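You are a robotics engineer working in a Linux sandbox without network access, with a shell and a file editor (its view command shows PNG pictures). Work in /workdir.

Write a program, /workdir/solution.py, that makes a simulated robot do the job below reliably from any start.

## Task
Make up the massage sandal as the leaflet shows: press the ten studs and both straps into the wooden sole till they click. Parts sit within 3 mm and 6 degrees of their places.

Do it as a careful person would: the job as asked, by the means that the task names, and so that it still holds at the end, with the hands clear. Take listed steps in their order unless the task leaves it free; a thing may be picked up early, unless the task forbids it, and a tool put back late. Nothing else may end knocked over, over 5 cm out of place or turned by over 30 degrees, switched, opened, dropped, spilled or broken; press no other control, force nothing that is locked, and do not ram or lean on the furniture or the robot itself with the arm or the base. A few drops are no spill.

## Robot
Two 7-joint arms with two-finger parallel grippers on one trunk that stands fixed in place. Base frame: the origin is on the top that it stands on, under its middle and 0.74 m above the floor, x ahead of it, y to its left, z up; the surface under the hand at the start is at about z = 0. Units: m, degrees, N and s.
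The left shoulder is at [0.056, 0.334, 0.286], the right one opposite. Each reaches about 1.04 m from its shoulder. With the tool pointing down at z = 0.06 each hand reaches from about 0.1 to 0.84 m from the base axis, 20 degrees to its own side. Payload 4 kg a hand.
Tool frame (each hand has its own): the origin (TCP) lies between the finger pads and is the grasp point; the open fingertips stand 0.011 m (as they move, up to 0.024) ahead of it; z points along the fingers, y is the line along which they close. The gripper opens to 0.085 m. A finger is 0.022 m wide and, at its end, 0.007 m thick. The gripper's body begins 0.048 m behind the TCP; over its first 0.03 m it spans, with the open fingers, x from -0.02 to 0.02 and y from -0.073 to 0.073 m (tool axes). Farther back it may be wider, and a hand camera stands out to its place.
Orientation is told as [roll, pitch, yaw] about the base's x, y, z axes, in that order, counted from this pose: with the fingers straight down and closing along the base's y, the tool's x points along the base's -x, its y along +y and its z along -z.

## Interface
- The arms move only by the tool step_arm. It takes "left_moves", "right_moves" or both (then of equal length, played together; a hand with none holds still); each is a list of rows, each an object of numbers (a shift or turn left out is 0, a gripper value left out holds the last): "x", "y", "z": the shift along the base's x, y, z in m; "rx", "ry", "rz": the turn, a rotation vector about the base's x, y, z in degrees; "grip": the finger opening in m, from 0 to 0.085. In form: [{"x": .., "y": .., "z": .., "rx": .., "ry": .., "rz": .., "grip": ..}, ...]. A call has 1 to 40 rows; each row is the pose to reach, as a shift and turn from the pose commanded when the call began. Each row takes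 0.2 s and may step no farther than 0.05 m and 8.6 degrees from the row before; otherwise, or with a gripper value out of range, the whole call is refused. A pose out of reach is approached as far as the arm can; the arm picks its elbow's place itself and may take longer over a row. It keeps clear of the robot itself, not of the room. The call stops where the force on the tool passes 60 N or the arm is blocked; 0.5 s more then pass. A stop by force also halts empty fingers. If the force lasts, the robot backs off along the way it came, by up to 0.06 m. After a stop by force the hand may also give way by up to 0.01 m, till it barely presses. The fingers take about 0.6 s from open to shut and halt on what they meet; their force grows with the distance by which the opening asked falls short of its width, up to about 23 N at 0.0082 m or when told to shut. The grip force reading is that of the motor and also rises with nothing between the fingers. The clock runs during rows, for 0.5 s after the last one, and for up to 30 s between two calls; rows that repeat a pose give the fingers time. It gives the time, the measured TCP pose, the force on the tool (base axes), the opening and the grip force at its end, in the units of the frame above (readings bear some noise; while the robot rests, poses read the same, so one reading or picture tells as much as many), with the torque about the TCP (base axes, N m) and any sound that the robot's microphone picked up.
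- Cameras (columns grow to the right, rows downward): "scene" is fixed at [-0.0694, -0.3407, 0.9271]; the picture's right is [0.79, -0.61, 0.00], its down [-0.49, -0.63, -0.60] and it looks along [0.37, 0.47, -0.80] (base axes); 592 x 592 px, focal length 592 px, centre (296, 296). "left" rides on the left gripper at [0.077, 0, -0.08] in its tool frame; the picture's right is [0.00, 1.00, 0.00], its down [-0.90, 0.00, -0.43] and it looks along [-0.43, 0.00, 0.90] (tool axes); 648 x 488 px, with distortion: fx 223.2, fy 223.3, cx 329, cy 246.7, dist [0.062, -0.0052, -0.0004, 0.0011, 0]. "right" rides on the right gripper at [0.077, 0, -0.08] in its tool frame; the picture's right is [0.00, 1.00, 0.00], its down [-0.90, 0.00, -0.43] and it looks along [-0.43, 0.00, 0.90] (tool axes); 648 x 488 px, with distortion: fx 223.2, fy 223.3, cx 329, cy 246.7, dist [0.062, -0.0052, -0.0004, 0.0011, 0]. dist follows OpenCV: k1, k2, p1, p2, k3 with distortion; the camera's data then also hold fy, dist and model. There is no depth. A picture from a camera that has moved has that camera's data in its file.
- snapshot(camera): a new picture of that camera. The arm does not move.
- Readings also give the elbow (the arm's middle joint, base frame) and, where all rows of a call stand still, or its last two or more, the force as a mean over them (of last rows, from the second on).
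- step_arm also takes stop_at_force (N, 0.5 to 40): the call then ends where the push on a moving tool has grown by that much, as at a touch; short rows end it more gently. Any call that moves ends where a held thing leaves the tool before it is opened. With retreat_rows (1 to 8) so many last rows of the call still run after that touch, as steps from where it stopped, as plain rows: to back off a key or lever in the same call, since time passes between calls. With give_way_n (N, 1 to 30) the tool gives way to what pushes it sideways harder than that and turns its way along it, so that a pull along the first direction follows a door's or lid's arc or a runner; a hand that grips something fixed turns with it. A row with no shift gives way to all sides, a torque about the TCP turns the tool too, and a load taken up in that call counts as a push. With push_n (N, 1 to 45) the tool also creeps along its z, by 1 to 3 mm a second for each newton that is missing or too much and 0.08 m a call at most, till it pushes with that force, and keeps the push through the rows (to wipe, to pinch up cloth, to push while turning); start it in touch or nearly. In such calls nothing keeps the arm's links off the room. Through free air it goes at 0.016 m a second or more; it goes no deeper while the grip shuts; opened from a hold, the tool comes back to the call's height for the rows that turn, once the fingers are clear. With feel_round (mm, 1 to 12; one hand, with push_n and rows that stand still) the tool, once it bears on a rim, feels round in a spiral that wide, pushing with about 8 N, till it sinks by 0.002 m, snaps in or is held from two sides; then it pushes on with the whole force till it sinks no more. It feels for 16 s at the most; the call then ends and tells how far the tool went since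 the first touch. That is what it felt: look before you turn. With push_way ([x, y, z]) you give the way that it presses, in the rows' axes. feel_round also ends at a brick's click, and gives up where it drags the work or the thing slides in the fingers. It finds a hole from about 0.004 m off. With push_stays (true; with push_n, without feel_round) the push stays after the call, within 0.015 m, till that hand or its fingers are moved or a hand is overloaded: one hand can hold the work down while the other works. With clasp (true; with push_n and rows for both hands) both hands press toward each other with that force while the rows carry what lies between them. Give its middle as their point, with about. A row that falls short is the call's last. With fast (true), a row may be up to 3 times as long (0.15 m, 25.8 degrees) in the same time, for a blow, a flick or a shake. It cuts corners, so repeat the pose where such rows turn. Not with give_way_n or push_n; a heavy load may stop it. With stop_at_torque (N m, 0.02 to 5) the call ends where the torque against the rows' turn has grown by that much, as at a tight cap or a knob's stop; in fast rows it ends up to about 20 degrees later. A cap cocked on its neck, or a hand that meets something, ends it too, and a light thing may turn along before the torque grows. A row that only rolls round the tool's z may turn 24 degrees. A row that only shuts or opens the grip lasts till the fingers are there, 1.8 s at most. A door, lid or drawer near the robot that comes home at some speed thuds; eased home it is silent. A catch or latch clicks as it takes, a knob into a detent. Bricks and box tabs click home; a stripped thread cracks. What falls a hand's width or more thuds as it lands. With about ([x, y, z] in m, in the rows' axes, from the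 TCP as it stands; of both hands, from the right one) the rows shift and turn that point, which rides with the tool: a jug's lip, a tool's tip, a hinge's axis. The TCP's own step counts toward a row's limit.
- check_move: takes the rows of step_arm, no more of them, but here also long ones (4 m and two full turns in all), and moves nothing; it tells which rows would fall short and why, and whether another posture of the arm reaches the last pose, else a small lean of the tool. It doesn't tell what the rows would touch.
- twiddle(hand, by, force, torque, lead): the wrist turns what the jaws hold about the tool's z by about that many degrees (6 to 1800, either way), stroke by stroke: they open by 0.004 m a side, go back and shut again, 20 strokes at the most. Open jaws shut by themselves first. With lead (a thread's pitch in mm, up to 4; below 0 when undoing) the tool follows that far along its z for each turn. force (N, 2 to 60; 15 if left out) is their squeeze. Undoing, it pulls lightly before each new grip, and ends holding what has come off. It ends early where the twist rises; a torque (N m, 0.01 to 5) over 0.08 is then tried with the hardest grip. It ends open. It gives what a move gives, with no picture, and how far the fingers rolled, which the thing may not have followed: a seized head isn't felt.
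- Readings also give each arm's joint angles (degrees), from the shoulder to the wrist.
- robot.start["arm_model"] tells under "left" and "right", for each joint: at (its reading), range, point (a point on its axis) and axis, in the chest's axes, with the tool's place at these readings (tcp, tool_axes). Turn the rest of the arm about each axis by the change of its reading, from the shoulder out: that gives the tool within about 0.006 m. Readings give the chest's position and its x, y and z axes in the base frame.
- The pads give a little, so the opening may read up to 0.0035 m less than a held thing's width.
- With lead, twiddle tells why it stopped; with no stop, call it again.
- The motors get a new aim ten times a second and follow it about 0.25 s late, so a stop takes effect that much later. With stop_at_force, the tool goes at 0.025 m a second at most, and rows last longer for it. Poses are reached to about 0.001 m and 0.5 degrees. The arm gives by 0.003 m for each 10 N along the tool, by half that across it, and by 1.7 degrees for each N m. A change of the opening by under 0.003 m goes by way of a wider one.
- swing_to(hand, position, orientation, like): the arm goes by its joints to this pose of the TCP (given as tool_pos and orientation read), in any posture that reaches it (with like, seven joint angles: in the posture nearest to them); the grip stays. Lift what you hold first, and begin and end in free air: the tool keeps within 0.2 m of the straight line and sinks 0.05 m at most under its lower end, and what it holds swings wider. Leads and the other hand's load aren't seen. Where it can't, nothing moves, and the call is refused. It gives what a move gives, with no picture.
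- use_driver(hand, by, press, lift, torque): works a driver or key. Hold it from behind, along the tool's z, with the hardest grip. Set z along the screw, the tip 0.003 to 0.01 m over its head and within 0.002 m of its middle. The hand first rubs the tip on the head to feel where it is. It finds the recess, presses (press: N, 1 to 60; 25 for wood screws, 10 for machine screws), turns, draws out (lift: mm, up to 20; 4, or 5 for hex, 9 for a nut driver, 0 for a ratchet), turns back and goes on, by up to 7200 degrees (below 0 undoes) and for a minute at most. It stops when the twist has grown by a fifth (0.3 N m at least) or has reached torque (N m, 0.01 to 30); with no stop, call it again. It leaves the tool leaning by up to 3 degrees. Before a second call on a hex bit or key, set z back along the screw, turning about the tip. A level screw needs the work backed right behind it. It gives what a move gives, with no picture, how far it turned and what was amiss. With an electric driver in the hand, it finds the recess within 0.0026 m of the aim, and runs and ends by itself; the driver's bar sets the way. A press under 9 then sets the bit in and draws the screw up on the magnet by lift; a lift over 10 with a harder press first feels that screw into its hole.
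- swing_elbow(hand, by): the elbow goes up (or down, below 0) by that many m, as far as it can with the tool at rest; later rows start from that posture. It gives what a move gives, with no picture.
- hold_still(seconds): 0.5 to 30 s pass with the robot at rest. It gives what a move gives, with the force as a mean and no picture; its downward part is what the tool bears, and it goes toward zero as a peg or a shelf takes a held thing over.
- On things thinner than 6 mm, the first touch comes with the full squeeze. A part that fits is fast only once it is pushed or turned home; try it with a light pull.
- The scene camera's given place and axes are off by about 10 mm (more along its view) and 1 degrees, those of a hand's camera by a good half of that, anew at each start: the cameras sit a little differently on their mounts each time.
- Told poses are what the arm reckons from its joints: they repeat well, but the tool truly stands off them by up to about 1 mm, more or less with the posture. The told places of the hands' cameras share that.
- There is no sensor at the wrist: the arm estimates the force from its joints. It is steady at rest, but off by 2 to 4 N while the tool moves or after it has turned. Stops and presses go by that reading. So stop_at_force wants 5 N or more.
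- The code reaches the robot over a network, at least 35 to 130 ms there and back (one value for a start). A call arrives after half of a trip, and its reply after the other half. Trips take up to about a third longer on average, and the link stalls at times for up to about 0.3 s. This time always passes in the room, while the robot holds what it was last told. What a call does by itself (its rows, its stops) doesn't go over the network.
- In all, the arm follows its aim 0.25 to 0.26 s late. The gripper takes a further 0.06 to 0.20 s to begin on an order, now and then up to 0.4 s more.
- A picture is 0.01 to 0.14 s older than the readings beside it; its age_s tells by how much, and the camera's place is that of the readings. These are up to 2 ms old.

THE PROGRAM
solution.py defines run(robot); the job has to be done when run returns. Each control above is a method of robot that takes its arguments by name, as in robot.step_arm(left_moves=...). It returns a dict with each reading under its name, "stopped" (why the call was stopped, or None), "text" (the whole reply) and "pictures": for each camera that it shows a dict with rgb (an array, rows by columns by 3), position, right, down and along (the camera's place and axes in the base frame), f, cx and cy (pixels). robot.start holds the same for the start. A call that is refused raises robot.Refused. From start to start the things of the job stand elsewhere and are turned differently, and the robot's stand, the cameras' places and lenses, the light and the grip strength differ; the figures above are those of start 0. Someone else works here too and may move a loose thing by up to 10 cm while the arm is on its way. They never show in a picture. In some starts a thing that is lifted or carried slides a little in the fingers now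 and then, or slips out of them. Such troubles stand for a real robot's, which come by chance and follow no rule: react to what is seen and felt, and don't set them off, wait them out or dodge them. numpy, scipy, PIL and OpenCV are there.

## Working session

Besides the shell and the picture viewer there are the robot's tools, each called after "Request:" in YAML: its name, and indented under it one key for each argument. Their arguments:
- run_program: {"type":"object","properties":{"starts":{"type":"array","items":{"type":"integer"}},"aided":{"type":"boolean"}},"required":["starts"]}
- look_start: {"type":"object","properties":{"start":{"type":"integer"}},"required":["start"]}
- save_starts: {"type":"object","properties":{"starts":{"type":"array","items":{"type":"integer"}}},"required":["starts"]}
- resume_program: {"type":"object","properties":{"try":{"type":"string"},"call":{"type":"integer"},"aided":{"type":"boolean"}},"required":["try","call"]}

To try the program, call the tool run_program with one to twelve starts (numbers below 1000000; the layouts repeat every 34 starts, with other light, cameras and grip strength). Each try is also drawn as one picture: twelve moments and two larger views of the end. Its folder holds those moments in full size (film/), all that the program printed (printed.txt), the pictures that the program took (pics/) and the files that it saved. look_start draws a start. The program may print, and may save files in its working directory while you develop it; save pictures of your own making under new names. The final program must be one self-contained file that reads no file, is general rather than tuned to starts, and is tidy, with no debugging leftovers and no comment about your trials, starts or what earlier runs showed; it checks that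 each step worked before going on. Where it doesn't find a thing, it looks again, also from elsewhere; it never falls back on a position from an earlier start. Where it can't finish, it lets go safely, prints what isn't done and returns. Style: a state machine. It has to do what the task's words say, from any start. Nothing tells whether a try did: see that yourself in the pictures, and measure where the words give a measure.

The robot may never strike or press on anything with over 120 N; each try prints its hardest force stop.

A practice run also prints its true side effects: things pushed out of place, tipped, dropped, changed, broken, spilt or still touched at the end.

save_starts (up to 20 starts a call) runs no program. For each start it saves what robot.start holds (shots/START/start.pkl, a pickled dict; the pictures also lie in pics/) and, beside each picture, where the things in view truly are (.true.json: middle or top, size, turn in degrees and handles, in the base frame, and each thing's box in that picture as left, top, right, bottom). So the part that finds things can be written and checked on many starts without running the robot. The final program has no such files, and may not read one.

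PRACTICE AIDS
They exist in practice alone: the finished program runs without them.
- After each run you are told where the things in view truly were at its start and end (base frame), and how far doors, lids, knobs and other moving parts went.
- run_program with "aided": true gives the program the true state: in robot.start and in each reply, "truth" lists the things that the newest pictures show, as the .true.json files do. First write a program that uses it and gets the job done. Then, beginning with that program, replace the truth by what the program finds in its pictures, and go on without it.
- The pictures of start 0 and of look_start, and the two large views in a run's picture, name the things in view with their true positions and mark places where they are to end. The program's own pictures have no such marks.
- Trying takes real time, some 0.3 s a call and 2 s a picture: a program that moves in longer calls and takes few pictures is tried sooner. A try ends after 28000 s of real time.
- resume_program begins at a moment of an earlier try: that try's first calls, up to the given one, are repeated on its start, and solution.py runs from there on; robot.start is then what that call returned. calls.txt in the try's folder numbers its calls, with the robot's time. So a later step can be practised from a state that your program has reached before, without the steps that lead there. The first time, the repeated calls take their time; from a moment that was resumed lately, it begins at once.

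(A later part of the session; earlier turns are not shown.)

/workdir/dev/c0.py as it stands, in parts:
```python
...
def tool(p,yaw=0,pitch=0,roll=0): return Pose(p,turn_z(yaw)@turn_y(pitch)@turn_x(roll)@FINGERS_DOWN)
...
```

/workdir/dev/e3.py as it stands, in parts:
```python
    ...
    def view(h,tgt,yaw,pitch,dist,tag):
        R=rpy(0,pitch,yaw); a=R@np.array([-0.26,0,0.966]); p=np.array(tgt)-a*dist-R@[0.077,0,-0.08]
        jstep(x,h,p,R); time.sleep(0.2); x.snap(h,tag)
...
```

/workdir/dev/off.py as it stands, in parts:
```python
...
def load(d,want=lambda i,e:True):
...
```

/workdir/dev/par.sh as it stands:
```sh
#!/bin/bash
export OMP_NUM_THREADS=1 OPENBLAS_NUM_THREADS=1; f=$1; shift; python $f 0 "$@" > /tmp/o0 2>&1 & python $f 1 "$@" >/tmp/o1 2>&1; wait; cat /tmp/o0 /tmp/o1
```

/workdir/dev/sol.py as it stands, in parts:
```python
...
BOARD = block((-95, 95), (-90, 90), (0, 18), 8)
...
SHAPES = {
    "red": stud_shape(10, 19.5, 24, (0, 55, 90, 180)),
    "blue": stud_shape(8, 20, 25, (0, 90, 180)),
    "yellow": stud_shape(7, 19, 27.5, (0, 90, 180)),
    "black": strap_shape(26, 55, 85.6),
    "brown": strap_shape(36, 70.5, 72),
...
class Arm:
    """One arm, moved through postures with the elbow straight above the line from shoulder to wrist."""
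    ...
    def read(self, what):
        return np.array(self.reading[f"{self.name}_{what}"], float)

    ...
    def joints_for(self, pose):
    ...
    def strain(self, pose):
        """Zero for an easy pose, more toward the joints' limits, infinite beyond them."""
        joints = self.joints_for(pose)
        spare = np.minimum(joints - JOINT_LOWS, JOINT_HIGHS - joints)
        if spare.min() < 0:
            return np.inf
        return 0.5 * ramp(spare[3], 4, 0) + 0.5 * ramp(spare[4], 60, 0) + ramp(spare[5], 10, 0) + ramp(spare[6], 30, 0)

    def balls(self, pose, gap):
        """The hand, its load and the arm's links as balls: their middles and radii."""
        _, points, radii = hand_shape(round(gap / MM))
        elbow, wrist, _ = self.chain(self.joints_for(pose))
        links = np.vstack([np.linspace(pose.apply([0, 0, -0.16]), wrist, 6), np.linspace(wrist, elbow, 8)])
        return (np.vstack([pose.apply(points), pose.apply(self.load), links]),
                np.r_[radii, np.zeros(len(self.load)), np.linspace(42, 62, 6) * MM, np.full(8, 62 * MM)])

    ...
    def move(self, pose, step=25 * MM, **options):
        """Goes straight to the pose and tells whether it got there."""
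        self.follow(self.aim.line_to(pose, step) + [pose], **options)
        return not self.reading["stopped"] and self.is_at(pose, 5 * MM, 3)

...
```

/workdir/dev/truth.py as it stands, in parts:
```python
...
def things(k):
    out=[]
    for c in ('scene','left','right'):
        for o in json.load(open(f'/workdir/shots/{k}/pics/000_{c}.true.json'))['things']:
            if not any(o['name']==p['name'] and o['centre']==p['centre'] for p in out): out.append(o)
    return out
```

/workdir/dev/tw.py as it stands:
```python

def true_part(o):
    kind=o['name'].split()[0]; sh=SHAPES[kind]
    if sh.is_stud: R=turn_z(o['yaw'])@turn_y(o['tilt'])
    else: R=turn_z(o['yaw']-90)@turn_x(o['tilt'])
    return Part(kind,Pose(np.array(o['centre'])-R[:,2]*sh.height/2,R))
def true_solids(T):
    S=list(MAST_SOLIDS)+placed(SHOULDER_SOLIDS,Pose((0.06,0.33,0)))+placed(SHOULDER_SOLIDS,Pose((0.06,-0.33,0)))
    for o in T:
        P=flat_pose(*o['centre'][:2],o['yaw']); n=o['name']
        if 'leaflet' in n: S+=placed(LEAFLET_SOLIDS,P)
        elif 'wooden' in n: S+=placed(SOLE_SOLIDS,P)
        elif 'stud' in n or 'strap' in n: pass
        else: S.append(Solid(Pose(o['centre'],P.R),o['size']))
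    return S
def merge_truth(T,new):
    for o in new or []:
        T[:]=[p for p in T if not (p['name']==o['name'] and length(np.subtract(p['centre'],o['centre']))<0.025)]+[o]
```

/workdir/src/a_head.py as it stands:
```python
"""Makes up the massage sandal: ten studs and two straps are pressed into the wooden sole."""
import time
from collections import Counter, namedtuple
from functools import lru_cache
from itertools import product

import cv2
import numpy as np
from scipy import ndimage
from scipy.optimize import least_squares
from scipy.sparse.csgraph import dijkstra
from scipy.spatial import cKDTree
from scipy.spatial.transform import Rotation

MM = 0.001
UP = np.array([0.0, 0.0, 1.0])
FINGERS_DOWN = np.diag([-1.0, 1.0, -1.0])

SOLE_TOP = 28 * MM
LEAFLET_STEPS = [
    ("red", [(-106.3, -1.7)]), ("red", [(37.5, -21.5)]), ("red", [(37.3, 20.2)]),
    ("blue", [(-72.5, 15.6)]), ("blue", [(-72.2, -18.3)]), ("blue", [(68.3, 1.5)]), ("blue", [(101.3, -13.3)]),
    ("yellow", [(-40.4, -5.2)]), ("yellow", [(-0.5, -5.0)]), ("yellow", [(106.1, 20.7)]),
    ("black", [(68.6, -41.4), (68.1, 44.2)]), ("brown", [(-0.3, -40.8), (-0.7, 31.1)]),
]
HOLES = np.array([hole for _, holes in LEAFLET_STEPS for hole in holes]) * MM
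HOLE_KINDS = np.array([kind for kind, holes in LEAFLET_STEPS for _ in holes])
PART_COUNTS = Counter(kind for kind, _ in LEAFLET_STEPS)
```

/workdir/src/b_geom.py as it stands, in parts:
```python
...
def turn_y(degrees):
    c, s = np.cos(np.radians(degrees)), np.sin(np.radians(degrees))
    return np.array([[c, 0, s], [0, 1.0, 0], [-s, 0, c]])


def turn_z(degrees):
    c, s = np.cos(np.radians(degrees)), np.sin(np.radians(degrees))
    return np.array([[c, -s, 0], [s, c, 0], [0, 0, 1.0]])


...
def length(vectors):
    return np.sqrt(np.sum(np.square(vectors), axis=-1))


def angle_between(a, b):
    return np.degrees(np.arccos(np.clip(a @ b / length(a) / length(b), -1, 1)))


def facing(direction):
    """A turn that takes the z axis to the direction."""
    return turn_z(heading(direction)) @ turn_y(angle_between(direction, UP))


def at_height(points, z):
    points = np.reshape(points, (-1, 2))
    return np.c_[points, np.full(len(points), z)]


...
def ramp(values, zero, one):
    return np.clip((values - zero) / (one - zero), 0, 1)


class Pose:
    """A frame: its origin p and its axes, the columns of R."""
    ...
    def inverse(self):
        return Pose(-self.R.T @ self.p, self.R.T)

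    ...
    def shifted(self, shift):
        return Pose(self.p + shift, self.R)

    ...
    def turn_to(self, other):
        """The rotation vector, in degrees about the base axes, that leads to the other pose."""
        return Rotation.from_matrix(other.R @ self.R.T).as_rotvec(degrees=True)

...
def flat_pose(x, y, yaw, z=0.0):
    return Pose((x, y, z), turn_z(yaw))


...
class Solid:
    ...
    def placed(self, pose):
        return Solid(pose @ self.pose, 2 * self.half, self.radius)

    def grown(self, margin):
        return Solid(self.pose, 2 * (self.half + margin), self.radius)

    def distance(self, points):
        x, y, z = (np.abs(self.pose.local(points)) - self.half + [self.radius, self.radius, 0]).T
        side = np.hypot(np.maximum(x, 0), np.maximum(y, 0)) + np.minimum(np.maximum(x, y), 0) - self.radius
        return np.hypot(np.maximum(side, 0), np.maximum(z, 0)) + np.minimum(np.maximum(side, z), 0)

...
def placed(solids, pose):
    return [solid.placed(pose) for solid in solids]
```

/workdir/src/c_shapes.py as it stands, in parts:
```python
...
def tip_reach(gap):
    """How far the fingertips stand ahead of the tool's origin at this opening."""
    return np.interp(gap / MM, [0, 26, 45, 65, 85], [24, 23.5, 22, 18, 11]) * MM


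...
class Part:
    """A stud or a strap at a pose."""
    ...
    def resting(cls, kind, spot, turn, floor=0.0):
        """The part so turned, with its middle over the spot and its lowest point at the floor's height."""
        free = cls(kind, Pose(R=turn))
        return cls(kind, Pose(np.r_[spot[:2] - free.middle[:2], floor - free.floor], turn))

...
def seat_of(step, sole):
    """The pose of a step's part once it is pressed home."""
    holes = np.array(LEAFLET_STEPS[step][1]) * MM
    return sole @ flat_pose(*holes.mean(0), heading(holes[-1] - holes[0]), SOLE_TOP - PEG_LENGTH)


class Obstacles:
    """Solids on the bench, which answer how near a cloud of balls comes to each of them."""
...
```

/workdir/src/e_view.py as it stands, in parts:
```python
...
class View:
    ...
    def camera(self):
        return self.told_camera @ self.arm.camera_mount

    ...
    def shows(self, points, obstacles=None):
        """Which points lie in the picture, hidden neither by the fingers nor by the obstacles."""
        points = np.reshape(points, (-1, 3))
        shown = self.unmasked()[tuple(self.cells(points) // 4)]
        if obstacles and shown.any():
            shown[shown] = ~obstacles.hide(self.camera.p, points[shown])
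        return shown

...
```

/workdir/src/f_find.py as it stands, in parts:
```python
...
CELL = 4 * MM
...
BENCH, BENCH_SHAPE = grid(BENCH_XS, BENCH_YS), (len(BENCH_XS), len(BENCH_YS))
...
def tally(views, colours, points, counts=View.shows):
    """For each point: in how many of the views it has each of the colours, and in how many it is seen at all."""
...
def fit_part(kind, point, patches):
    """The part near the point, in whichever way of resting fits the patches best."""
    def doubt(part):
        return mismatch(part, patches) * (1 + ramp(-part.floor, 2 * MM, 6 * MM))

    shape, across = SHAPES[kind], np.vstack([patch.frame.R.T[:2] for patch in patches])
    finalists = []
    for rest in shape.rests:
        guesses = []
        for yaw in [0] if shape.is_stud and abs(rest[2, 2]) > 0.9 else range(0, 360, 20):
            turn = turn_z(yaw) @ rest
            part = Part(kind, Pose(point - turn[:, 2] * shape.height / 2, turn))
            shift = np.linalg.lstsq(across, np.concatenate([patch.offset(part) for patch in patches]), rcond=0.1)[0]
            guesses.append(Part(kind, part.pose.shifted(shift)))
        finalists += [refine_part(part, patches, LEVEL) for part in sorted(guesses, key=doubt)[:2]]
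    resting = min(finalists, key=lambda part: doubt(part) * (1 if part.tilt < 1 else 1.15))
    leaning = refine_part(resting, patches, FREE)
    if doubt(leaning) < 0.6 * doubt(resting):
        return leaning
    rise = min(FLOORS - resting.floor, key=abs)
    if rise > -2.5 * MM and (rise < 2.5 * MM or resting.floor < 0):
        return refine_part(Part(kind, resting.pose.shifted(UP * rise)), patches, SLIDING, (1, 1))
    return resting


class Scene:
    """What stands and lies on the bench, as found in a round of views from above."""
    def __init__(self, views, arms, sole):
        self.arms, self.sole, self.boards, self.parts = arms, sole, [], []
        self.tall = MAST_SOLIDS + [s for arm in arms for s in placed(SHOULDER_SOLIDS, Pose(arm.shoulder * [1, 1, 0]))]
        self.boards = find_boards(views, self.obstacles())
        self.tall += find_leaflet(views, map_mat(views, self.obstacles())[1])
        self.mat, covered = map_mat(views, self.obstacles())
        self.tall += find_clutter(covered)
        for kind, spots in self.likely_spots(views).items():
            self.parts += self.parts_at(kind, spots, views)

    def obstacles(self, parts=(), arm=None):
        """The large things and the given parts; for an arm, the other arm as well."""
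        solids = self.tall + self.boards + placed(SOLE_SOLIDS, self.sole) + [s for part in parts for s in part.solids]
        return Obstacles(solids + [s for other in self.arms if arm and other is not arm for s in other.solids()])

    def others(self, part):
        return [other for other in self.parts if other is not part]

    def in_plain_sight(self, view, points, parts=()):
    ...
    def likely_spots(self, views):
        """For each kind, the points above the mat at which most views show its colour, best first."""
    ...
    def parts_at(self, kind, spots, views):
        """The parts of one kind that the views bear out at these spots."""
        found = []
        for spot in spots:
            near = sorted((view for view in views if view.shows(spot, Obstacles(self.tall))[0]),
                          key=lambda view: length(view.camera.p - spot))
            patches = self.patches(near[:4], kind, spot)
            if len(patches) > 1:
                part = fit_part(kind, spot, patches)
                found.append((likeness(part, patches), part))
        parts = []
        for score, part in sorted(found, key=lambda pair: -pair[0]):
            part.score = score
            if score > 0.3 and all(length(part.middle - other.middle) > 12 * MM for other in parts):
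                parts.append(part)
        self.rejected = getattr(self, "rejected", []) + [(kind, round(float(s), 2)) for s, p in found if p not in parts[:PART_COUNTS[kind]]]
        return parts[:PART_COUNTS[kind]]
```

```bash
cd /workdir && python - <<'E'
s=open('src/f_find.py').read()
s=s.replace('''        return leaning
''','''        return Part(kind, Pose(leaning.pose.p, facing(leaning.pose.R[:, 2]))) if shape.is_stud else leaning
''')
s=s.replace('''        self.arms, self.sole, self.boards, self.parts = arms, sole, [], []
''','''        self.arms, self.sole, self.boards = arms, sole, []
        self.loose, self.fitted = [], set()
''')
s=s.replace('''        for kind, spots in self.likely_spots(views).items():
            self.parts += self.parts_at(kind, spots, views)
''','')
s=s.replace('''    def others(self, part):
        return [other for other in self.parts if other is not part]
''','''    def seated(self, step):
        return Part(LEAFLET_STEPS[step][0], seat_of(step, self.sole))

    def parts(self, but=None):
        return [part for part in self.loose if part is not but] + [self.seated(step) for step in self.fitted]

    def has_changed(self, view):
        """Whether the view shows something close by on the mat where that should be bare."""
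        floor = at_height(BENCH, 0)
        cells = np.flatnonzero(ndimage.binary_erosion(self.mat, iterations=5).ravel() & (length(floor - view.camera.p) < 0.3))
        known = Obstacles([solid.grown(8 * MM) for solid in self.obstacles(self.parts()).solids])
        green, count = tally([view], ["mat"], floor[cells], lambda view, points: view.shows(points, known))
        strange = np.zeros(BENCH_SHAPE, bool)
        strange.flat[cells] = (count > 0) & (green[0] < 0.2)
        return ndimage.binary_erosion(strange, np.ones((3, 3))).any()
''')
s=s.replace('''            part.score = score
''','').replace('''        self.rejected = getattr(self, "rejected", []) + [(kind, round(float(s), 2)) for s, p in found if p not in parts[:PART_COUNTS[kind]]]
''','').replace("score > 0.3 and","score > 0.4 and")
s+='''
    def find_parts(self, views):
        return [part for kind, spots in self.likely_spots(views).items() for part in self.parts_at(kind, spots, views)]
'''
open('src/f_find.py','w').write(s)
s=open('src/a_head.py').read().replace("from functools","from enum import Enum, auto\nfrom functools"); open('src/a_head.py','w').write(s)
E
cat >> src/g_plan.py <<'E'


# ------------------------------------------------------------------------------------ how to take and where to put

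HOVER = 50 * MM
Grasp = namedtuple("Grasp", "tool width opening cost")  # the tool's pose is in the part's frame
Plan = namedtuple("Plan", "cost arm grasp pick place inserts")


def pinch(point, spin, tilt, aside, depth, width, cost):
    """The grasp that has a point of the part so far aside of the pads' middle line and behind their tips (mm)."""
    turn = turn_z(spin) @ turn_y(tilt) @ FINGERS_DOWN
    on_pad = np.array([aside * MM, 0, tip_reach(width) - depth * MM])
    return Grasp(Pose(np.array(point) * MM - turn @ on_pad, turn), width, width + 13 * MM, cost)


@lru_cache(maxsize=None)
def grasps_of(kind):
    """The grasps of a kind of part by their use: to carry it upright, to raise it from its side, or just to shift it."""
    shape, sides = SHAPES[kind], (1, -1)
    if shape.is_stud:
        def head(tilt, aside, cost):
            return pinch((0, 0, 16), 0, tilt, aside, 2.5 + np.cos(np.radians(tilt)) ** 4, shape.width, cost)

        upright = [head(0, 0, 0)] + [head(side * tilt, -side * aside, cost) for side in sides
                                     for tilt, aside, cost in ((0, 5, 1), (15, 5, 1.5), (30, 7, 2.5), (40, 7, 3.5))]
        raising = [head(side * tilt, side * 7, cost) for side in sides for tilt, cost in ((35, 1), (28, 1), (43, 3))]
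        shifting = [head(side * tilt, side * aside, 1) for side in sides
                    for tilt, aside in ((70, 5), (90, 0), (90, 6), (90, -6), (110, -5), (140, -7), (150, -7), (180, 0))]
    else:
        foot, edge, top, thick = shape.span / 2 / MM, shape.width / 2 / MM, shape.height / MM, 8 * MM
        upright = [pinch((0, 0, top - 2), 0, tilt, 0, 13, shape.width, abs(tilt) / 12) for tilt in (0, 15, -15, 30, -30, 45, -45)]
        raising = [pinch((end * foot, edge - 9, 18), side * 90, side * 45, side * 11, 0, thick, 1)
                   for end, side in product(sides, sides)]
        shifting = [pinch((end * foot, edge - inset, 13), side * 90, side * tilt, 0, 4, thick, 1)
                    for end, side in product(sides, sides) for tilt, inset in ((90, 2), (135, 3))]
    return {"upright": upright, "raising": raising, "shifting": shifting}


def tool_poses(part, grasp):
    """All the tool's poses that give this grasp, the part being symmetric."""
    round_about = part.shape.is_stud and not 25 < part.tilt < 155
    return [part.pose @ Pose(R=turn_z(spin)) @ grasp.tool for spin in range(0, 360, 15 if round_about else 180)]


class Planner:
    """Chooses arm, grasp and place for a part's next move. Poses that have failed before count as worse."""
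    STAGE_COST = 6

    def __init__(self, scene, part, failures):
        self.scene, self.part, self.failures = scene, part, failures
        self.obstacles = scene.obstacles(scene.parts(but=part))

    def pose_cost(self, arm, pose, gap, limit=np.inf):
        """What it costs to come straight down to this pose with the fingers so far open."""
        cost = arm.strain(pose) + (angle_between(pose.R[:, 2], -UP) / 50) ** 2
        cost += sum(4 for failed_arm, failed in self.failures
                    if failed_arm is arm and length(failed.p - pose.p) < 30 * MM and length(failed.turn_to(pose)) < 35)
        if cost >= limit:
            return np.inf
        hover = pose.shifted(UP * HOVER)
        gaps = self.obstacles.gaps(*arm.balls(pose, gap))
        cost += 3 * np.square(ramp(gaps, 10 * MM, 0)).sum() + arm.strain(hover) / 2
        cost += length(arm.joints_for(hover) - arm.joints_for(arm.aim)) / 400
        if cost >= limit or gaps.min() < MM or self.obstacles.gaps(*arm.balls(hover, gap)).min() < 3 * MM:
            return np.inf
        return cost

    def best_pose(self, arm, poses, gap, limit=np.inf):
        cost, best = np.inf, None
        for pose in sorted(poses, key=arm.strain):
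            trial = self.pose_cost(arm, pose, gap, min(cost, limit))
            if trial < cost:
                cost, best = trial, pose
        return cost, best

    def free_spots(self):
        """A few roomy spots on the mat, each with a cost."""
        floor = at_height(BENCH, 10 * MM)
        room = np.minimum(self.obstacles.distance(floor), ndimage.distance_transform_edt(self.scene.mat).ravel() * CELL)
        for solid in self.scene.tall:
            room[np.all((BENCH > solid.corners.min(0)[:2]) & (BENCH < solid.corners.max(0)[:2]), axis=1)] = 0
        room -= self.part.shape.span / 2
        from_base = np.min([length(BENCH - arm.shoulder[:2]) for arm in self.scene.arms], axis=0)
        costs = 3 * ramp(room, 0.09, 0.025) + 2 * length(floor - self.part.middle) + 2 * ramp(from_base, 0.32, 0.22)
        costs[room < 0.025] = np.inf
        spots = []
        while len(spots) < 10 and np.isfinite(costs.min()):
            spots.append((costs.min(), BENCH[costs.argmin()]))
            costs[length(BENCH - spots[-1][1]) < 0.08] = np.inf
        return spots

    def best_stopover(self, arm, grasp, rest, spots, limit=np.inf):
        """The best pose of the tool to leave the part resting so on the mat, where it can be taken on from."""
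        cost, best = np.inf, None
        for (spot_cost, spot), yaw in product(spots, range(0, 360, 30)):
            part = Part.resting(self.part.kind, spot, turn_z(yaw) @ rest)
            lies = 45 < part.tilt < 135
            trial, pose = self.best_pose(arm, tool_poses(part, grasp)[:1 + lies], grasp.opening, min(cost, limit) - spot_cost)
            if pose and lies:
                trial += min(self.best_pose(arm, tool_poses(part, onward), onward.opening)[0]
                             for onward in grasps_of(part.kind)["raising"])
            if trial + spot_cost < min(cost, limit):
                cost, best = trial + spot_cost, pose
        return cost, best

    def plan(self, step, arm_in_use, may_insert=True):
        """Into the sole if that can be done well, else onto the mat as nearly upright as can be. Or None."""
        grasps, rests = grasps_of(self.part.kind), self.part.shape.rests
        stages = [(None, grasps["upright"] if may_insert else []), (rests[0], grasps["upright"] + grasps["raising"]),
                  (rests[-2], grasps["shifting"]), (rests[-1], grasps["shifting"])]
        best, spots = Plan(np.inf, *[None] * 5), None
        for stage, (rest, choices) in enumerate(stages):
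            for grasp, arm in product(sorted(choices, key=lambda grasp: grasp.cost), self.scene.arms):
                cost = stage * self.STAGE_COST + grasp.cost + 0.5 * (arm is not arm_in_use)
                if cost >= best.cost:
                    continue
                pick_cost, pick = self.best_pose(arm, tool_poses(self.part, grasp), grasp.opening, best.cost - cost)
                if not pick:
                    continue
                limit = best.cost - cost - pick_cost
                if rest is None:
                    place_cost, place = self.best_pose(arm, tool_poses(self.scene.seated(step), grasp), grasp.opening, limit)
                else:
                    spots = spots or self.free_spots()
                    place_cost, place = self.best_stopover(arm, grasp, rest, spots, limit)
                if place:
                    best = Plan(cost + pick_cost + place_cost, arm, grasp, pick, place, rest is None)
        return best if best.arm else None
E
cat >> dev/off.py <<'E'
def true_scene(k):
    class R: start=pickle.load(open(f'/workdir/shots/{k}/start.pkl','rb'))
    arms=[Arm(R,'left'),Arm(R,'right')]
    for a in arms: a.aim=a.parking
    T=things(k); sc=Scene.__new__(Scene); sc.arms=arms; sc.fitted=set()
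    o=[o for o in T if 'wooden' in o['name']][0]; sc.sole=flat_pose(*o['centre'][:2],o['yaw'])
    sc.tall=true_solids([o for o in T if 'shoe' in o['name'] or 'leaf' in o['name']]); sc.boards=[BOARD.placed(flat_pose(*o['centre'][:2],o['yaw'])) for o in T if 'board' in o['name']]
    sc.mat=((BENCH[:,1]>-0.44)&(BENCH[:,1]<0.76)&(BENCH[:,0]>0.008)&(BENCH[:,0]<0.7)).reshape(BENCH_SHAPE); sc.loose=[]
    for o in T:
        if 'stud' in o['name'] and o['tilt']>20: o=dict(o,yaw=o['yaw']+90)
        if 'stud' in o['name'] or 'strap' in o['name']: sc.loose.append(true_part(o))
    return sc
def lean(p): return round(angle_between(p.R[:,2],-UP))
def pdesc(pl): return pl and '%s c%.1f a%d lean %d>%d %s'%(pl.arm.name[0],pl.cost,lean(pl.grasp.tool),lean(pl.pick),lean(pl.place),'IN' if pl.inserts else np.round(pl.place.p[:2],2))
E
cat > /tmp/t9.py <<'E'
exec(open('/workdir/dev/off.py').read())
for k in range(int(sys.argv[1]),34,2):
    sc=true_scene(k); arm=sc.arms[0]; t0=time.time(); out=[]
    for step,(kind,_) in enumerate(LEAFLET_STEPS):
        c=[p for p in sc.loose if p.kind==kind]
        if c:
            p=c[0]; o=[]; t=time.time(); name='%s t%d'%(kind,round(p.tilt))
            for it in range(4):
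                pl=Planner(sc,p,[]).plan(step,arm); o.append(pdesc(pl)); sc.loose.remove(p)
                if not pl or pl.inserts: break
                p=Part(kind,pl.place@pl.grasp.tool.inverse()); sc.loose.append(p); arm=pl.arm
            if len(o)>1 or not pl or lean(pl.grasp.tool) or pl.cost>6: out.append((name,o,'%.1fs'%(time.time()-t)))
        sc.fitted.add(step)
    for o in out: print(k,*o)
E
dev/par.sh /tmp/t9.py
```

```text
0 blue t0 ['l c8.3 a30 lean 30>30 IN'] 0.7s
0 black t90 ['r c11.9 a45 lean 45>45 [ 0.59 -0.27]', 'r c0.6 a0 lean 0>0 IN'] 0.4s
0 brown t0 ['l c4.3 a30 lean 30>30 IN'] 0.0s
4 red t0 ['l c6.1 a30 lean 30>30 IN'] 0.4s
4 red t0 ['l c5.3 a15 lean 15>15 IN'] 0.2s
4 blue t0 ['l c6.2 a0 lean 0>0 IN'] 0.5s
4 yellow t0 ['l c5.9 a15 lean 15>15 IN'] 0.4s
4 black t0 ['l c14.4 a45 lean 45>45 [0.59 0.59]', 'l c0.7 a0 lean 0>0 IN'] 0.4s
4 brown t0 [None] 0.0s
6 black t0 ['l c6.4 a30 lean 30>30 IN'] 0.0s
8 red t0 ['l c5.8 a30 lean 30>30 IN'] 0.3s
8 brown t0 ['l c4.1 a30 lean 30>30 IN'] 0.0s
10 red t0 ['l c4.5 a15 lean 15>15 IN'] 0.4s
10 red t0 ['l c4.6 a15 lean 15>15 IN'] 0.2s
10 blue t0 ['l c6.3 a30 lean 30>30 IN'] 0.2s
10 yellow t0 ['l c7.1 a15 lean 15>15 IN'] 1.4s
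10 black t0 ['r c8.7 a45 lean 45>45 IN'] 0.1s
12 blue t0 ['l c4.7 a15 lean 15>15 IN'] 1.0s
12 yellow t90 ['l c19.0 a43 lean 47>43 [0.5  0.42]', 'l c2.1 a0 lean 0>0 IN'] 9.5s
12 brown t0 ['l c3.8 a30 lean 30>30 IN'] 0.0s
14 red t0 ['r c5.1 a15 lean 15>15 IN'] 0.5s
16 blue t0 ['r c5.1 a15 lean 15>15 IN'] 0.3s
16 black t0 ['l c3.5 a15 lean 15>15 IN'] 0.0s
16 brown t90 ['r c14.3 a45 lean 45>45 [ 0.49 -0.12]', 'r c0.7 a0 lean 0>0 IN'] 0.6s
18 red t0 ['l c4.5 a15 lean 15>15 IN'] 0.2s
18 blue t2 ['l c6.1 a30 lean 31>30 IN'] 0.3s
18 blue t0 ['l c4.4 a15 lean 15>15 IN'] 0.2s
22 red t0 ['l c4.4 a15 lean 15>15 IN'] 0.4s
22 blue t0 ['l c6.5 a30 lean 30>30 IN'] 0.4s
22 brown t0 ['l c4.2 a30 lean 30>30 IN'] 0.0s
24 red t0 ['l c5.4 a15 lean 15>15 IN'] 0.7s
24 blue t0 ['l c7.5 a40 lean 40>40 IN'] 0.5s
24 yellow t0 ['r c5.5 a15 lean 15>15 IN'] 0.4s
24 yellow t90 [None] 0.2s
24 black t90 ['l c13.1 a45 lean 45>45 [0.57 0.51]', 'l c0.6 a0 lean 0>0 IN'] 0.7s
26 red t0 ['l c6.0 a15 lean 15>15 IN'] 0.6s
26 blue t0 ['l c4.6 a15 lean 15>15 IN'] 0.9s
26 yellow t0 ['l c4.7 a15 lean 15>15 IN'] 0.2s
26 brown t0 ['l c6.0 a45 lean 45>45 IN'] 0.0s
28 blue t90 ['r c15.9 a43 lean 47>43 [ 0.57 -0.15]', 'r c2.1 a0 lean 0>0 IN'] 5.0s
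28 blue t0 ['r c6.3 a30 lean 30>30 IN'] 0.6s
30 red t1 ['l c5.6 a15 lean 15>15 IN'] 0.4s
30 red t180 [None] 1.1s
30 blue t0 ['l c6.3 a30 lean 30>30 IN'] 0.2s
30 yellow t0 ['l c5.0 a15 lean 15>15 IN'] 0.3s
30 yellow t0 ['l c10.0 a28 lean 28>28 [0.16 0.  ]', 'r c4.5 a0 lean 0>0 IN'] 3.2s
32 red t0 ['l c6.2 a30 lean 30>30 IN'] 0.5s
32 blue t0 ['l c6.6 a30 lean 30>30 IN'] 0.4s
1 red t0 ['r c5.1 a15 lean 15>15 IN'] 0.4s
1 red t0 ['l c6.3 a30 lean 30>30 IN'] 0.3s
1 yellow t0 ['r c5.5 a15 lean 15>15 IN'] 0.4s
3 blue t0 ['l c6.2 a30 lean 30>30 IN'] 0.8s
3 yellow t0 ['l c4.7 a15 lean 15>15 IN'] 0.2s
3 yellow t90 ['l c20.5 a90 lean 0>0 [ 0.45 -0.22]', 'l c15.5 a43 lean 47>43 [ 0.52 -0.22]', 'r c4.2 a0 lean 0>0 IN'] 5.8s
3 yellow t0 ['l c4.9 a15 lean 15>15 IN'] 1.0s
3 brown t0 ['r c2.8 a15 lean 15>15 IN'] 0.0s
5 yellow t0 ['l c4.9 a15 lean 15>15 IN'] 0.7s
5 brown t0 ['l c3.8 a30 lean 30>30 IN'] 0.0s
7 red t0 ['l c5.5 a15 lean 15>15 IN'] 0.2s
7 yellow t0 ['l c5.9 a30 lean 30>30 IN'] 0.3s
7 brown t0 ['l c4.0 a30 lean 30>30 IN'] 0.0s
9 blue t0 ['l c4.3 a15 lean 15>15 IN'] 0.3s
9 blue t0 ['r c5.3 a15 lean 15>15 IN'] 0.9s
9 brown t0 ['l c6.0 a45 lean 45>45 IN'] 0.0s
11 red t55 ['l c15.5 a43 lean 12>43 [0.51 0.37]', 'l c4.3 a15 lean 15>15 IN'] 1.8s
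11 red t0 ['l c4.8 a15 lean 15>15 IN'] 0.9s
11 blue t0 ['l c5.9 a15 lean 15>15 IN'] 0.4s
11 yellow t0 ['r c5.3 a15 lean 15>15 IN'] 0.7s
13 brown t0 ['r c14.8 a45 lean 45>45 [ 0.61 -0.1 ]', 'r c0.7 a0 lean 0>0 IN'] 0.4s
15 blue t180 ['l c21.0 a180 lean 0>0 [ 0.41 -0.28]', 'l c20.8 a180 lean 0>0 [ 0.41 -0.28]', 'l c20.8 a180 lean 0>0 [ 0.41 -0.28]', 'l c20.8 a180 lean 0>0 [ 0.41 -0.28]'] 9.5s
15 yellow t0 ['r c5.4 a15 lean 15>15 IN'] 0.5s
15 yellow t90 ['l c18.5 a90 lean 0>0 [ 0.51 -0.09]', 'l c15.3 a43 lean 47>43 [ 0.5  -0.15]', 'l c2.3 a0 lean 0>0 IN'] 8.9s
15 brown t0 ['l c3.9 a30 lean 30>30 IN'] 0.0s
17 red t0 ['l c6.5 a15 lean 15>15 IN'] 0.2s
17 yellow t0 ['l c6.7 a30 lean 30>30 IN'] 0.3s
17 black t90 ['r c12.0 a45 lean 45>45 [ 0.61 -0.34]', 'r c0.6 a0 lean 0>0 IN'] 0.3s
19 blue t0 ['l c4.7 a15 lean 15>15 IN'] 0.2s
19 black t0 [None] 0.1s
21 blue t0 ['r c5.2 a15 lean 15>15 IN'] 0.4s
21 yellow t0 ['l c6.0 a30 lean 30>30 IN'] 0.3s
21 black t0 ['l c2.3 a15 lean 15>15 IN'] 0.0s
23 black t0 ['l c2.8 a15 lean 15>15 IN'] 0.0s
23 brown t0 ['l c3.9 a30 lean 30>30 IN'] 0.0s
25 brown t0 ['l c3.8 a30 lean 30>30 IN'] 0.0s
27 blue t0 ['r c5.2 a15 lean 15>15 IN'] 0.5s
27 blue t0 ['l c4.8 a15 lean 15>15 IN'] 0.7s
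27 black t0 ['r c5.6 a30 lean 30>30 IN'] 0.0s
27 brown t90 ['l c14.6 a90 lean 0>0 [0.49 0.57]', 'l c11.1 a45 lean 45>45 [0.53 0.67]', 'l c0.6 a0 lean 0>0 IN'] 2.2s
29 red t0 ['l c7.8 a40 lean 40>40 IN'] 0.4s
29 blue t90 ['l c17.7 a90 lean 0>0 [ 0.59 -0.09]', 'l c12.8 a35 lean 55>35 [ 0.57 -0.08]', 'l c2.1 a0 lean 0>0 IN'] 10.7s
31 blue t0 ['l c7.6 a40 lean 40>40 IN'] 0.6s
31 yellow t90 ['l c17.6 a43 lean 47>43 [ 0.39 -0.32]', 'r c4.5 a0 lean 0>0 IN'] 2.7s
31 brown t0 ['r c2.8 a15 lean 15>15 IN'] 0.0s
33 red t0 ['l c4.5 a15 lean 15>15 IN'] 0.2s
33 red t0 ['r c6.7 a30 lean 30>30 IN'] 0.4s
33 yellow t90 ['l c18.9 a90 lean 0>0 [0.44 0.09]', 'l c15.6 a43 lean 47>43 [ 0.51 -0.18]', 'l c2.3 a0 lean 0>0 IN'] 17.2s
```

```bash
cd /workdir && ls -la . src dev && wc -l src/* && cat src/a_head.py src/b_geom.py
```

```text
.:
total 76
drwxr-xr-x  9 agent agent  4096 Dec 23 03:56 .
drwxr-xr-x 22 root  root   4096 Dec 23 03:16 ..
drwxr-xr-x  2 agent agent  4096 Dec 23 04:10 dev
-rw-r--r--  1 agent agent     0 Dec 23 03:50 log.txt
drwxr-xr-x  2 agent agent  4096 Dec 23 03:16 pics
drwxr-xr-x 23 agent agent  4096 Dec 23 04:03 runs
drwxr-xr-x 36 agent agent  4096 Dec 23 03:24 shots
-rw-r--r--  1 agent agent 36872 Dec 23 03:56 solution.py
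drwxr-xr-x  2 agent agent  4096 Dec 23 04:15 src
drwxr-xr-x  3 agent agent  4096 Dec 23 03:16 start0
drwxr-xr-x  2 agent agent  4096 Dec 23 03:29 v

dev:
total 156
drwxr-xr-x 2 agent agent  4096 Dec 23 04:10 .
drwxr-xr-x 9 agent agent  4096 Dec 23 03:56 ..
-rw-r--r-- 1 agent agent  2536 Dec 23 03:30 ba.py
-rwxr-xr-x 1 agent agent   227 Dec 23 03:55 build.sh
-rw-r--r-- 1 agent agent  9791 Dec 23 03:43 c0.py
-rw-r--r-- 1 agent agent   698 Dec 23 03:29 cam.py
-rw-r--r-- 1 agent agent  2211 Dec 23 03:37 col.py
-rw-r--r-- 1 agent agent  6351 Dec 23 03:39 core0.py
-rw-r--r-- 1 agent agent  1005 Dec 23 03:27 e1.py
-rw-r--r-- 1 agent agent  1604 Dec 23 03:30 e2.py
-rw-r--r-- 1 agent agent  1478 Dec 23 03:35 e3.py
-rw-r--r-- 1 agent agent  2721 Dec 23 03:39 e4.py
-rw-r--r-- 1 agent agent  1268 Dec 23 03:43 e5.py
-rw-r--r-- 1 agent agent  1717 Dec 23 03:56 e6.py
-rw-r--r-- 1 agent agent  2664 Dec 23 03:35 kin.py
-rw-r--r-- 1 agent agent  1910 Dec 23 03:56 logger.py
-rw-r--r-- 1 agent agent   725 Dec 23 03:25 mont.py
-rw-r--r-- 1 agent agent  3885 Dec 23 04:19 off.py
-rwxr-xr-x 1 agent agent   166 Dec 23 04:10 par.sh
-rw-r--r-- 1 agent agent 55966 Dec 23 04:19 sol.py
-rw-r--r-- 1 agent agent   284 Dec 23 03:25 truth.py
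-rw-r--r-- 1 agent agent   848 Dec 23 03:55 tw.py
-rw-r--r-- 1 agent agent  2443 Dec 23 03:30 xlib.py

src:
total 80
drwxr-xr-x 2 agent agent  4096 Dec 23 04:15 .
drwxr-xr-x 9 agent agent  4096 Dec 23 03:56 ..
-rw-r--r-- 1 agent agent  1169 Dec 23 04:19 a_head.py
-rw-r--r-- 1 agent agent  5120 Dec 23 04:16 b_geom.py
-rw-r--r-- 1 agent agent  6377 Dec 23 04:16 c_shapes.py
-rw-r--r-- 1 agent agent  9376 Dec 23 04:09 d_arm.py
-rw-r--r-- 1 agent agent 10063 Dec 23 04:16 e_view.py
-rw-r--r-- 1 agent agent 14797 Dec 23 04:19 f_find.py
-rw-r--r-- 1 agent agent  9064 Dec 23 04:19 g_plan.py
   29 src/a_head.py
  145 src/b_geom.py
  133 src/c_shapes.py
  188 src/d_arm.py
  192 src/e_view.py
  279 src/f_find.py
  161 src/g_plan.py
 1127 total
"""Makes up the massage sandal: ten studs and two straps are pressed into the wooden sole."""
import time
from collections import Counter, namedtuple
from enum import Enum, auto
from functools import lru_cache
from itertools import product

import cv2
import numpy as np
from scipy import ndimage
from scipy.optimize import least_squares
from scipy.sparse.csgraph import dijkstra
from scipy.spatial import cKDTree
from scipy.spatial.transform import Rotation

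MM = 0.001
UP = np.array([0.0, 0.0, 1.0])
FINGERS_DOWN = np.diag([-1.0, 1.0, -1.0])

SOLE_TOP = 28 * MM
LEAFLET_STEPS = [
    ("red", [(-106.3, -1.7)]), ("red", [(37.5, -21.5)]), ("red", [(37.3, 20.2)]),
    ("blue", [(-72.5, 15.6)]), ("blue", [(-72.2, -18.3)]), ("blue", [(68.3, 1.5)]), ("blue", [(101.3, -13.3)]),
    ("yellow", [(-40.4, -5.2)]), ("yellow", [(-0.5, -5.0)]), ("yellow", [(106.1, 20.7)]),
    ("black", [(68.6, -41.4), (68.1, 44.2)]), ("brown", [(-0.3, -40.8), (-0.7, 31.1)]),
]
HOLES = np.array([hole for _, holes in LEAFLET_STEPS for hole in holes]) * MM
HOLE_KINDS = np.array([kind for kind, holes in LEAFLET_STEPS for _ in holes])
PART_COUNTS = Counter(kind for kind, _ in LEAFLET_STEPS)


# ------------------------------------------------------------------------------------ geometry

def turn_x(degrees):
    c, s = np.cos(np.radians(degrees)), np.sin(np.radians(degrees))
    return np.array([[1.0, 0, 0], [0, c, -s], [0, s, c]])


def turn_y(degrees):
    c, s = np.cos(np.radians(degrees)), np.sin(np.radians(degrees))
    return np.array([[c, 0, s], [0, 1.0, 0], [-s, 0, c]])


def turn_z(degrees):
    c, s = np.cos(np.radians(degrees)), np.sin(np.radians(degrees))
    return np.array([[c, -s, 0], [s, c, 0], [0, 0, 1.0]])


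def wrap(degrees):
    return (degrees + 180) % 360 - 180


def heading(vector):
    return np.degrees(np.arctan2(vector[1], vector[0]))


def length(vectors):
    return np.sqrt(np.sum(np.square(vectors), axis=-1))


def angle_between(a, b):
    return np.degrees(np.arccos(np.clip(a @ b / length(a) / length(b), -1, 1)))


def facing(direction):
    """A turn that takes the z axis to the direction."""
    return turn_z(heading(direction)) @ turn_y(angle_between(direction, UP))


def at_height(points, z):
    points = np.reshape(points, (-1, 2))
    return np.c_[points, np.full(len(points), z)]


def grid(*axes):
    return np.stack(np.meshgrid(*axes, indexing="ij"), -1).reshape(-1, len(axes)).astype(float)


def ramp(values, zero, one):
    return np.clip((values - zero) / (one - zero), 0, 1)


class Pose:
    """A frame: its origin p and its axes, the columns of R."""

    def __init__(self, p=(0, 0, 0), R=np.eye(3)):
        self.p, self.R = np.array(p, float), np.array(R, float)

    def __matmul__(self, other):
        return Pose(self.p + self.R @ other.p, self.R @ other.R)

    def inverse(self):
        return Pose(-self.R.T @ self.p, self.R.T)

    def apply(self, points):
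        return np.asarray(points) @ self.R.T + self.p

    def local(self, points):
        return (np.asarray(points) - self.p) @ self.R

    def shifted(self, shift):
        return Pose(self.p + shift, self.R)

    def turned(self, degrees, about):
        """The pose after a turn, given as a rotation vector, about a point."""
        turn = Rotation.from_rotvec(degrees, degrees=True).as_matrix()
        return Pose(about + turn @ (self.p - about), turn @ self.R)

    def turn_to(self, other):
        """The rotation vector, in degrees about the base axes, that leads to the other pose."""
        return Rotation.from_matrix(other.R @ self.R.T).as_rotvec(degrees=True)

    def line_to(self, other, step=45 * MM, turn=8.0):
        """Evenly spaced poses on the straight way to the other pose."""
        shift, rotation = other.p - self.p, self.turn_to(other)
        count = int(max(1, np.ceil(length(shift) / step), np.ceil(length(rotation) / turn)))
        return [self.turned(rotation * t, self.p).shifted(shift * t) for t in np.arange(1, count + 1) / count]


def flat_pose(x, y, yaw, z=0.0):
    return Pose((x, y, z), turn_z(yaw))


def pointing_down(position, yaw):
    return Pose(position, turn_z(yaw) @ FINGERS_DOWN)


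class Solid:
    """A box whose edges along z may be rounded, as far as to make it a cylinder."""

    def __init__(self, pose, size, radius=0.0):
        self.pose, self.half, self.radius = pose, np.array(size, float) / 2, radius
        self.corners = pose.apply(grid([-1, 1], [-1, 1], [-1, 1]) * self.half)

    def placed(self, pose):
        return Solid(pose @ self.pose, 2 * self.half, self.radius)

    def grown(self, margin):
        return Solid(self.pose, 2 * (self.half + margin), self.radius)

    def distance(self, points):
        x, y, z = (np.abs(self.pose.local(points)) - self.half + [self.radius, self.radius, 0]).T
        side = np.hypot(np.maximum(x, 0), np.maximum(y, 0)) + np.minimum(np.maximum(x, y), 0) - self.radius
        return np.hypot(np.maximum(side, 0), np.maximum(z, 0)) + np.minimum(np.maximum(side, z), 0)

    def blocks(self, eye, points):
        """Whether the lines of sight from the eye to the points pass through the box."""
        start = self.pose.local(eye)
        rays = self.pose.local(points) - start + 1e-12
        a, b = (-self.half - start) / rays, (self.half - start) / rays
        enter, leave = np.minimum(a, b).max(1), np.maximum(a, b).min(1)
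        return (enter < leave) & (enter < 1) & (leave > 0)

    def surface(self, step):
        unit = grid(*(np.linspace(-1, 1, int(np.ceil(2 * half / step)) + 1) for half in self.half))
        points = unit[np.abs(unit).max(1) == 1] * self.half
        core = np.clip(points[:, :2], self.radius - self.half[:2], self.half[:2] - self.radius)
        outward = points[:, :2] - core
        points[:, :2] = core + outward * np.minimum(1, self.radius / (length(outward) + 1e-12))[:, None]
        return self.pose.apply(points)


def block(xs, ys, zs, radius=0):
    """A solid from its limits along the three axes, in millimetres."""
    limits = np.array([xs, ys, zs]) * MM
    return Solid(Pose(limits.mean(1)), np.ptp(limits, axis=1), radius * MM)


def column(radius, zs):
    return block((-radius, radius), (-radius, radius), zs, radius)


def placed(solids, pose):
    return [solid.placed(pose) for solid in solids]
```

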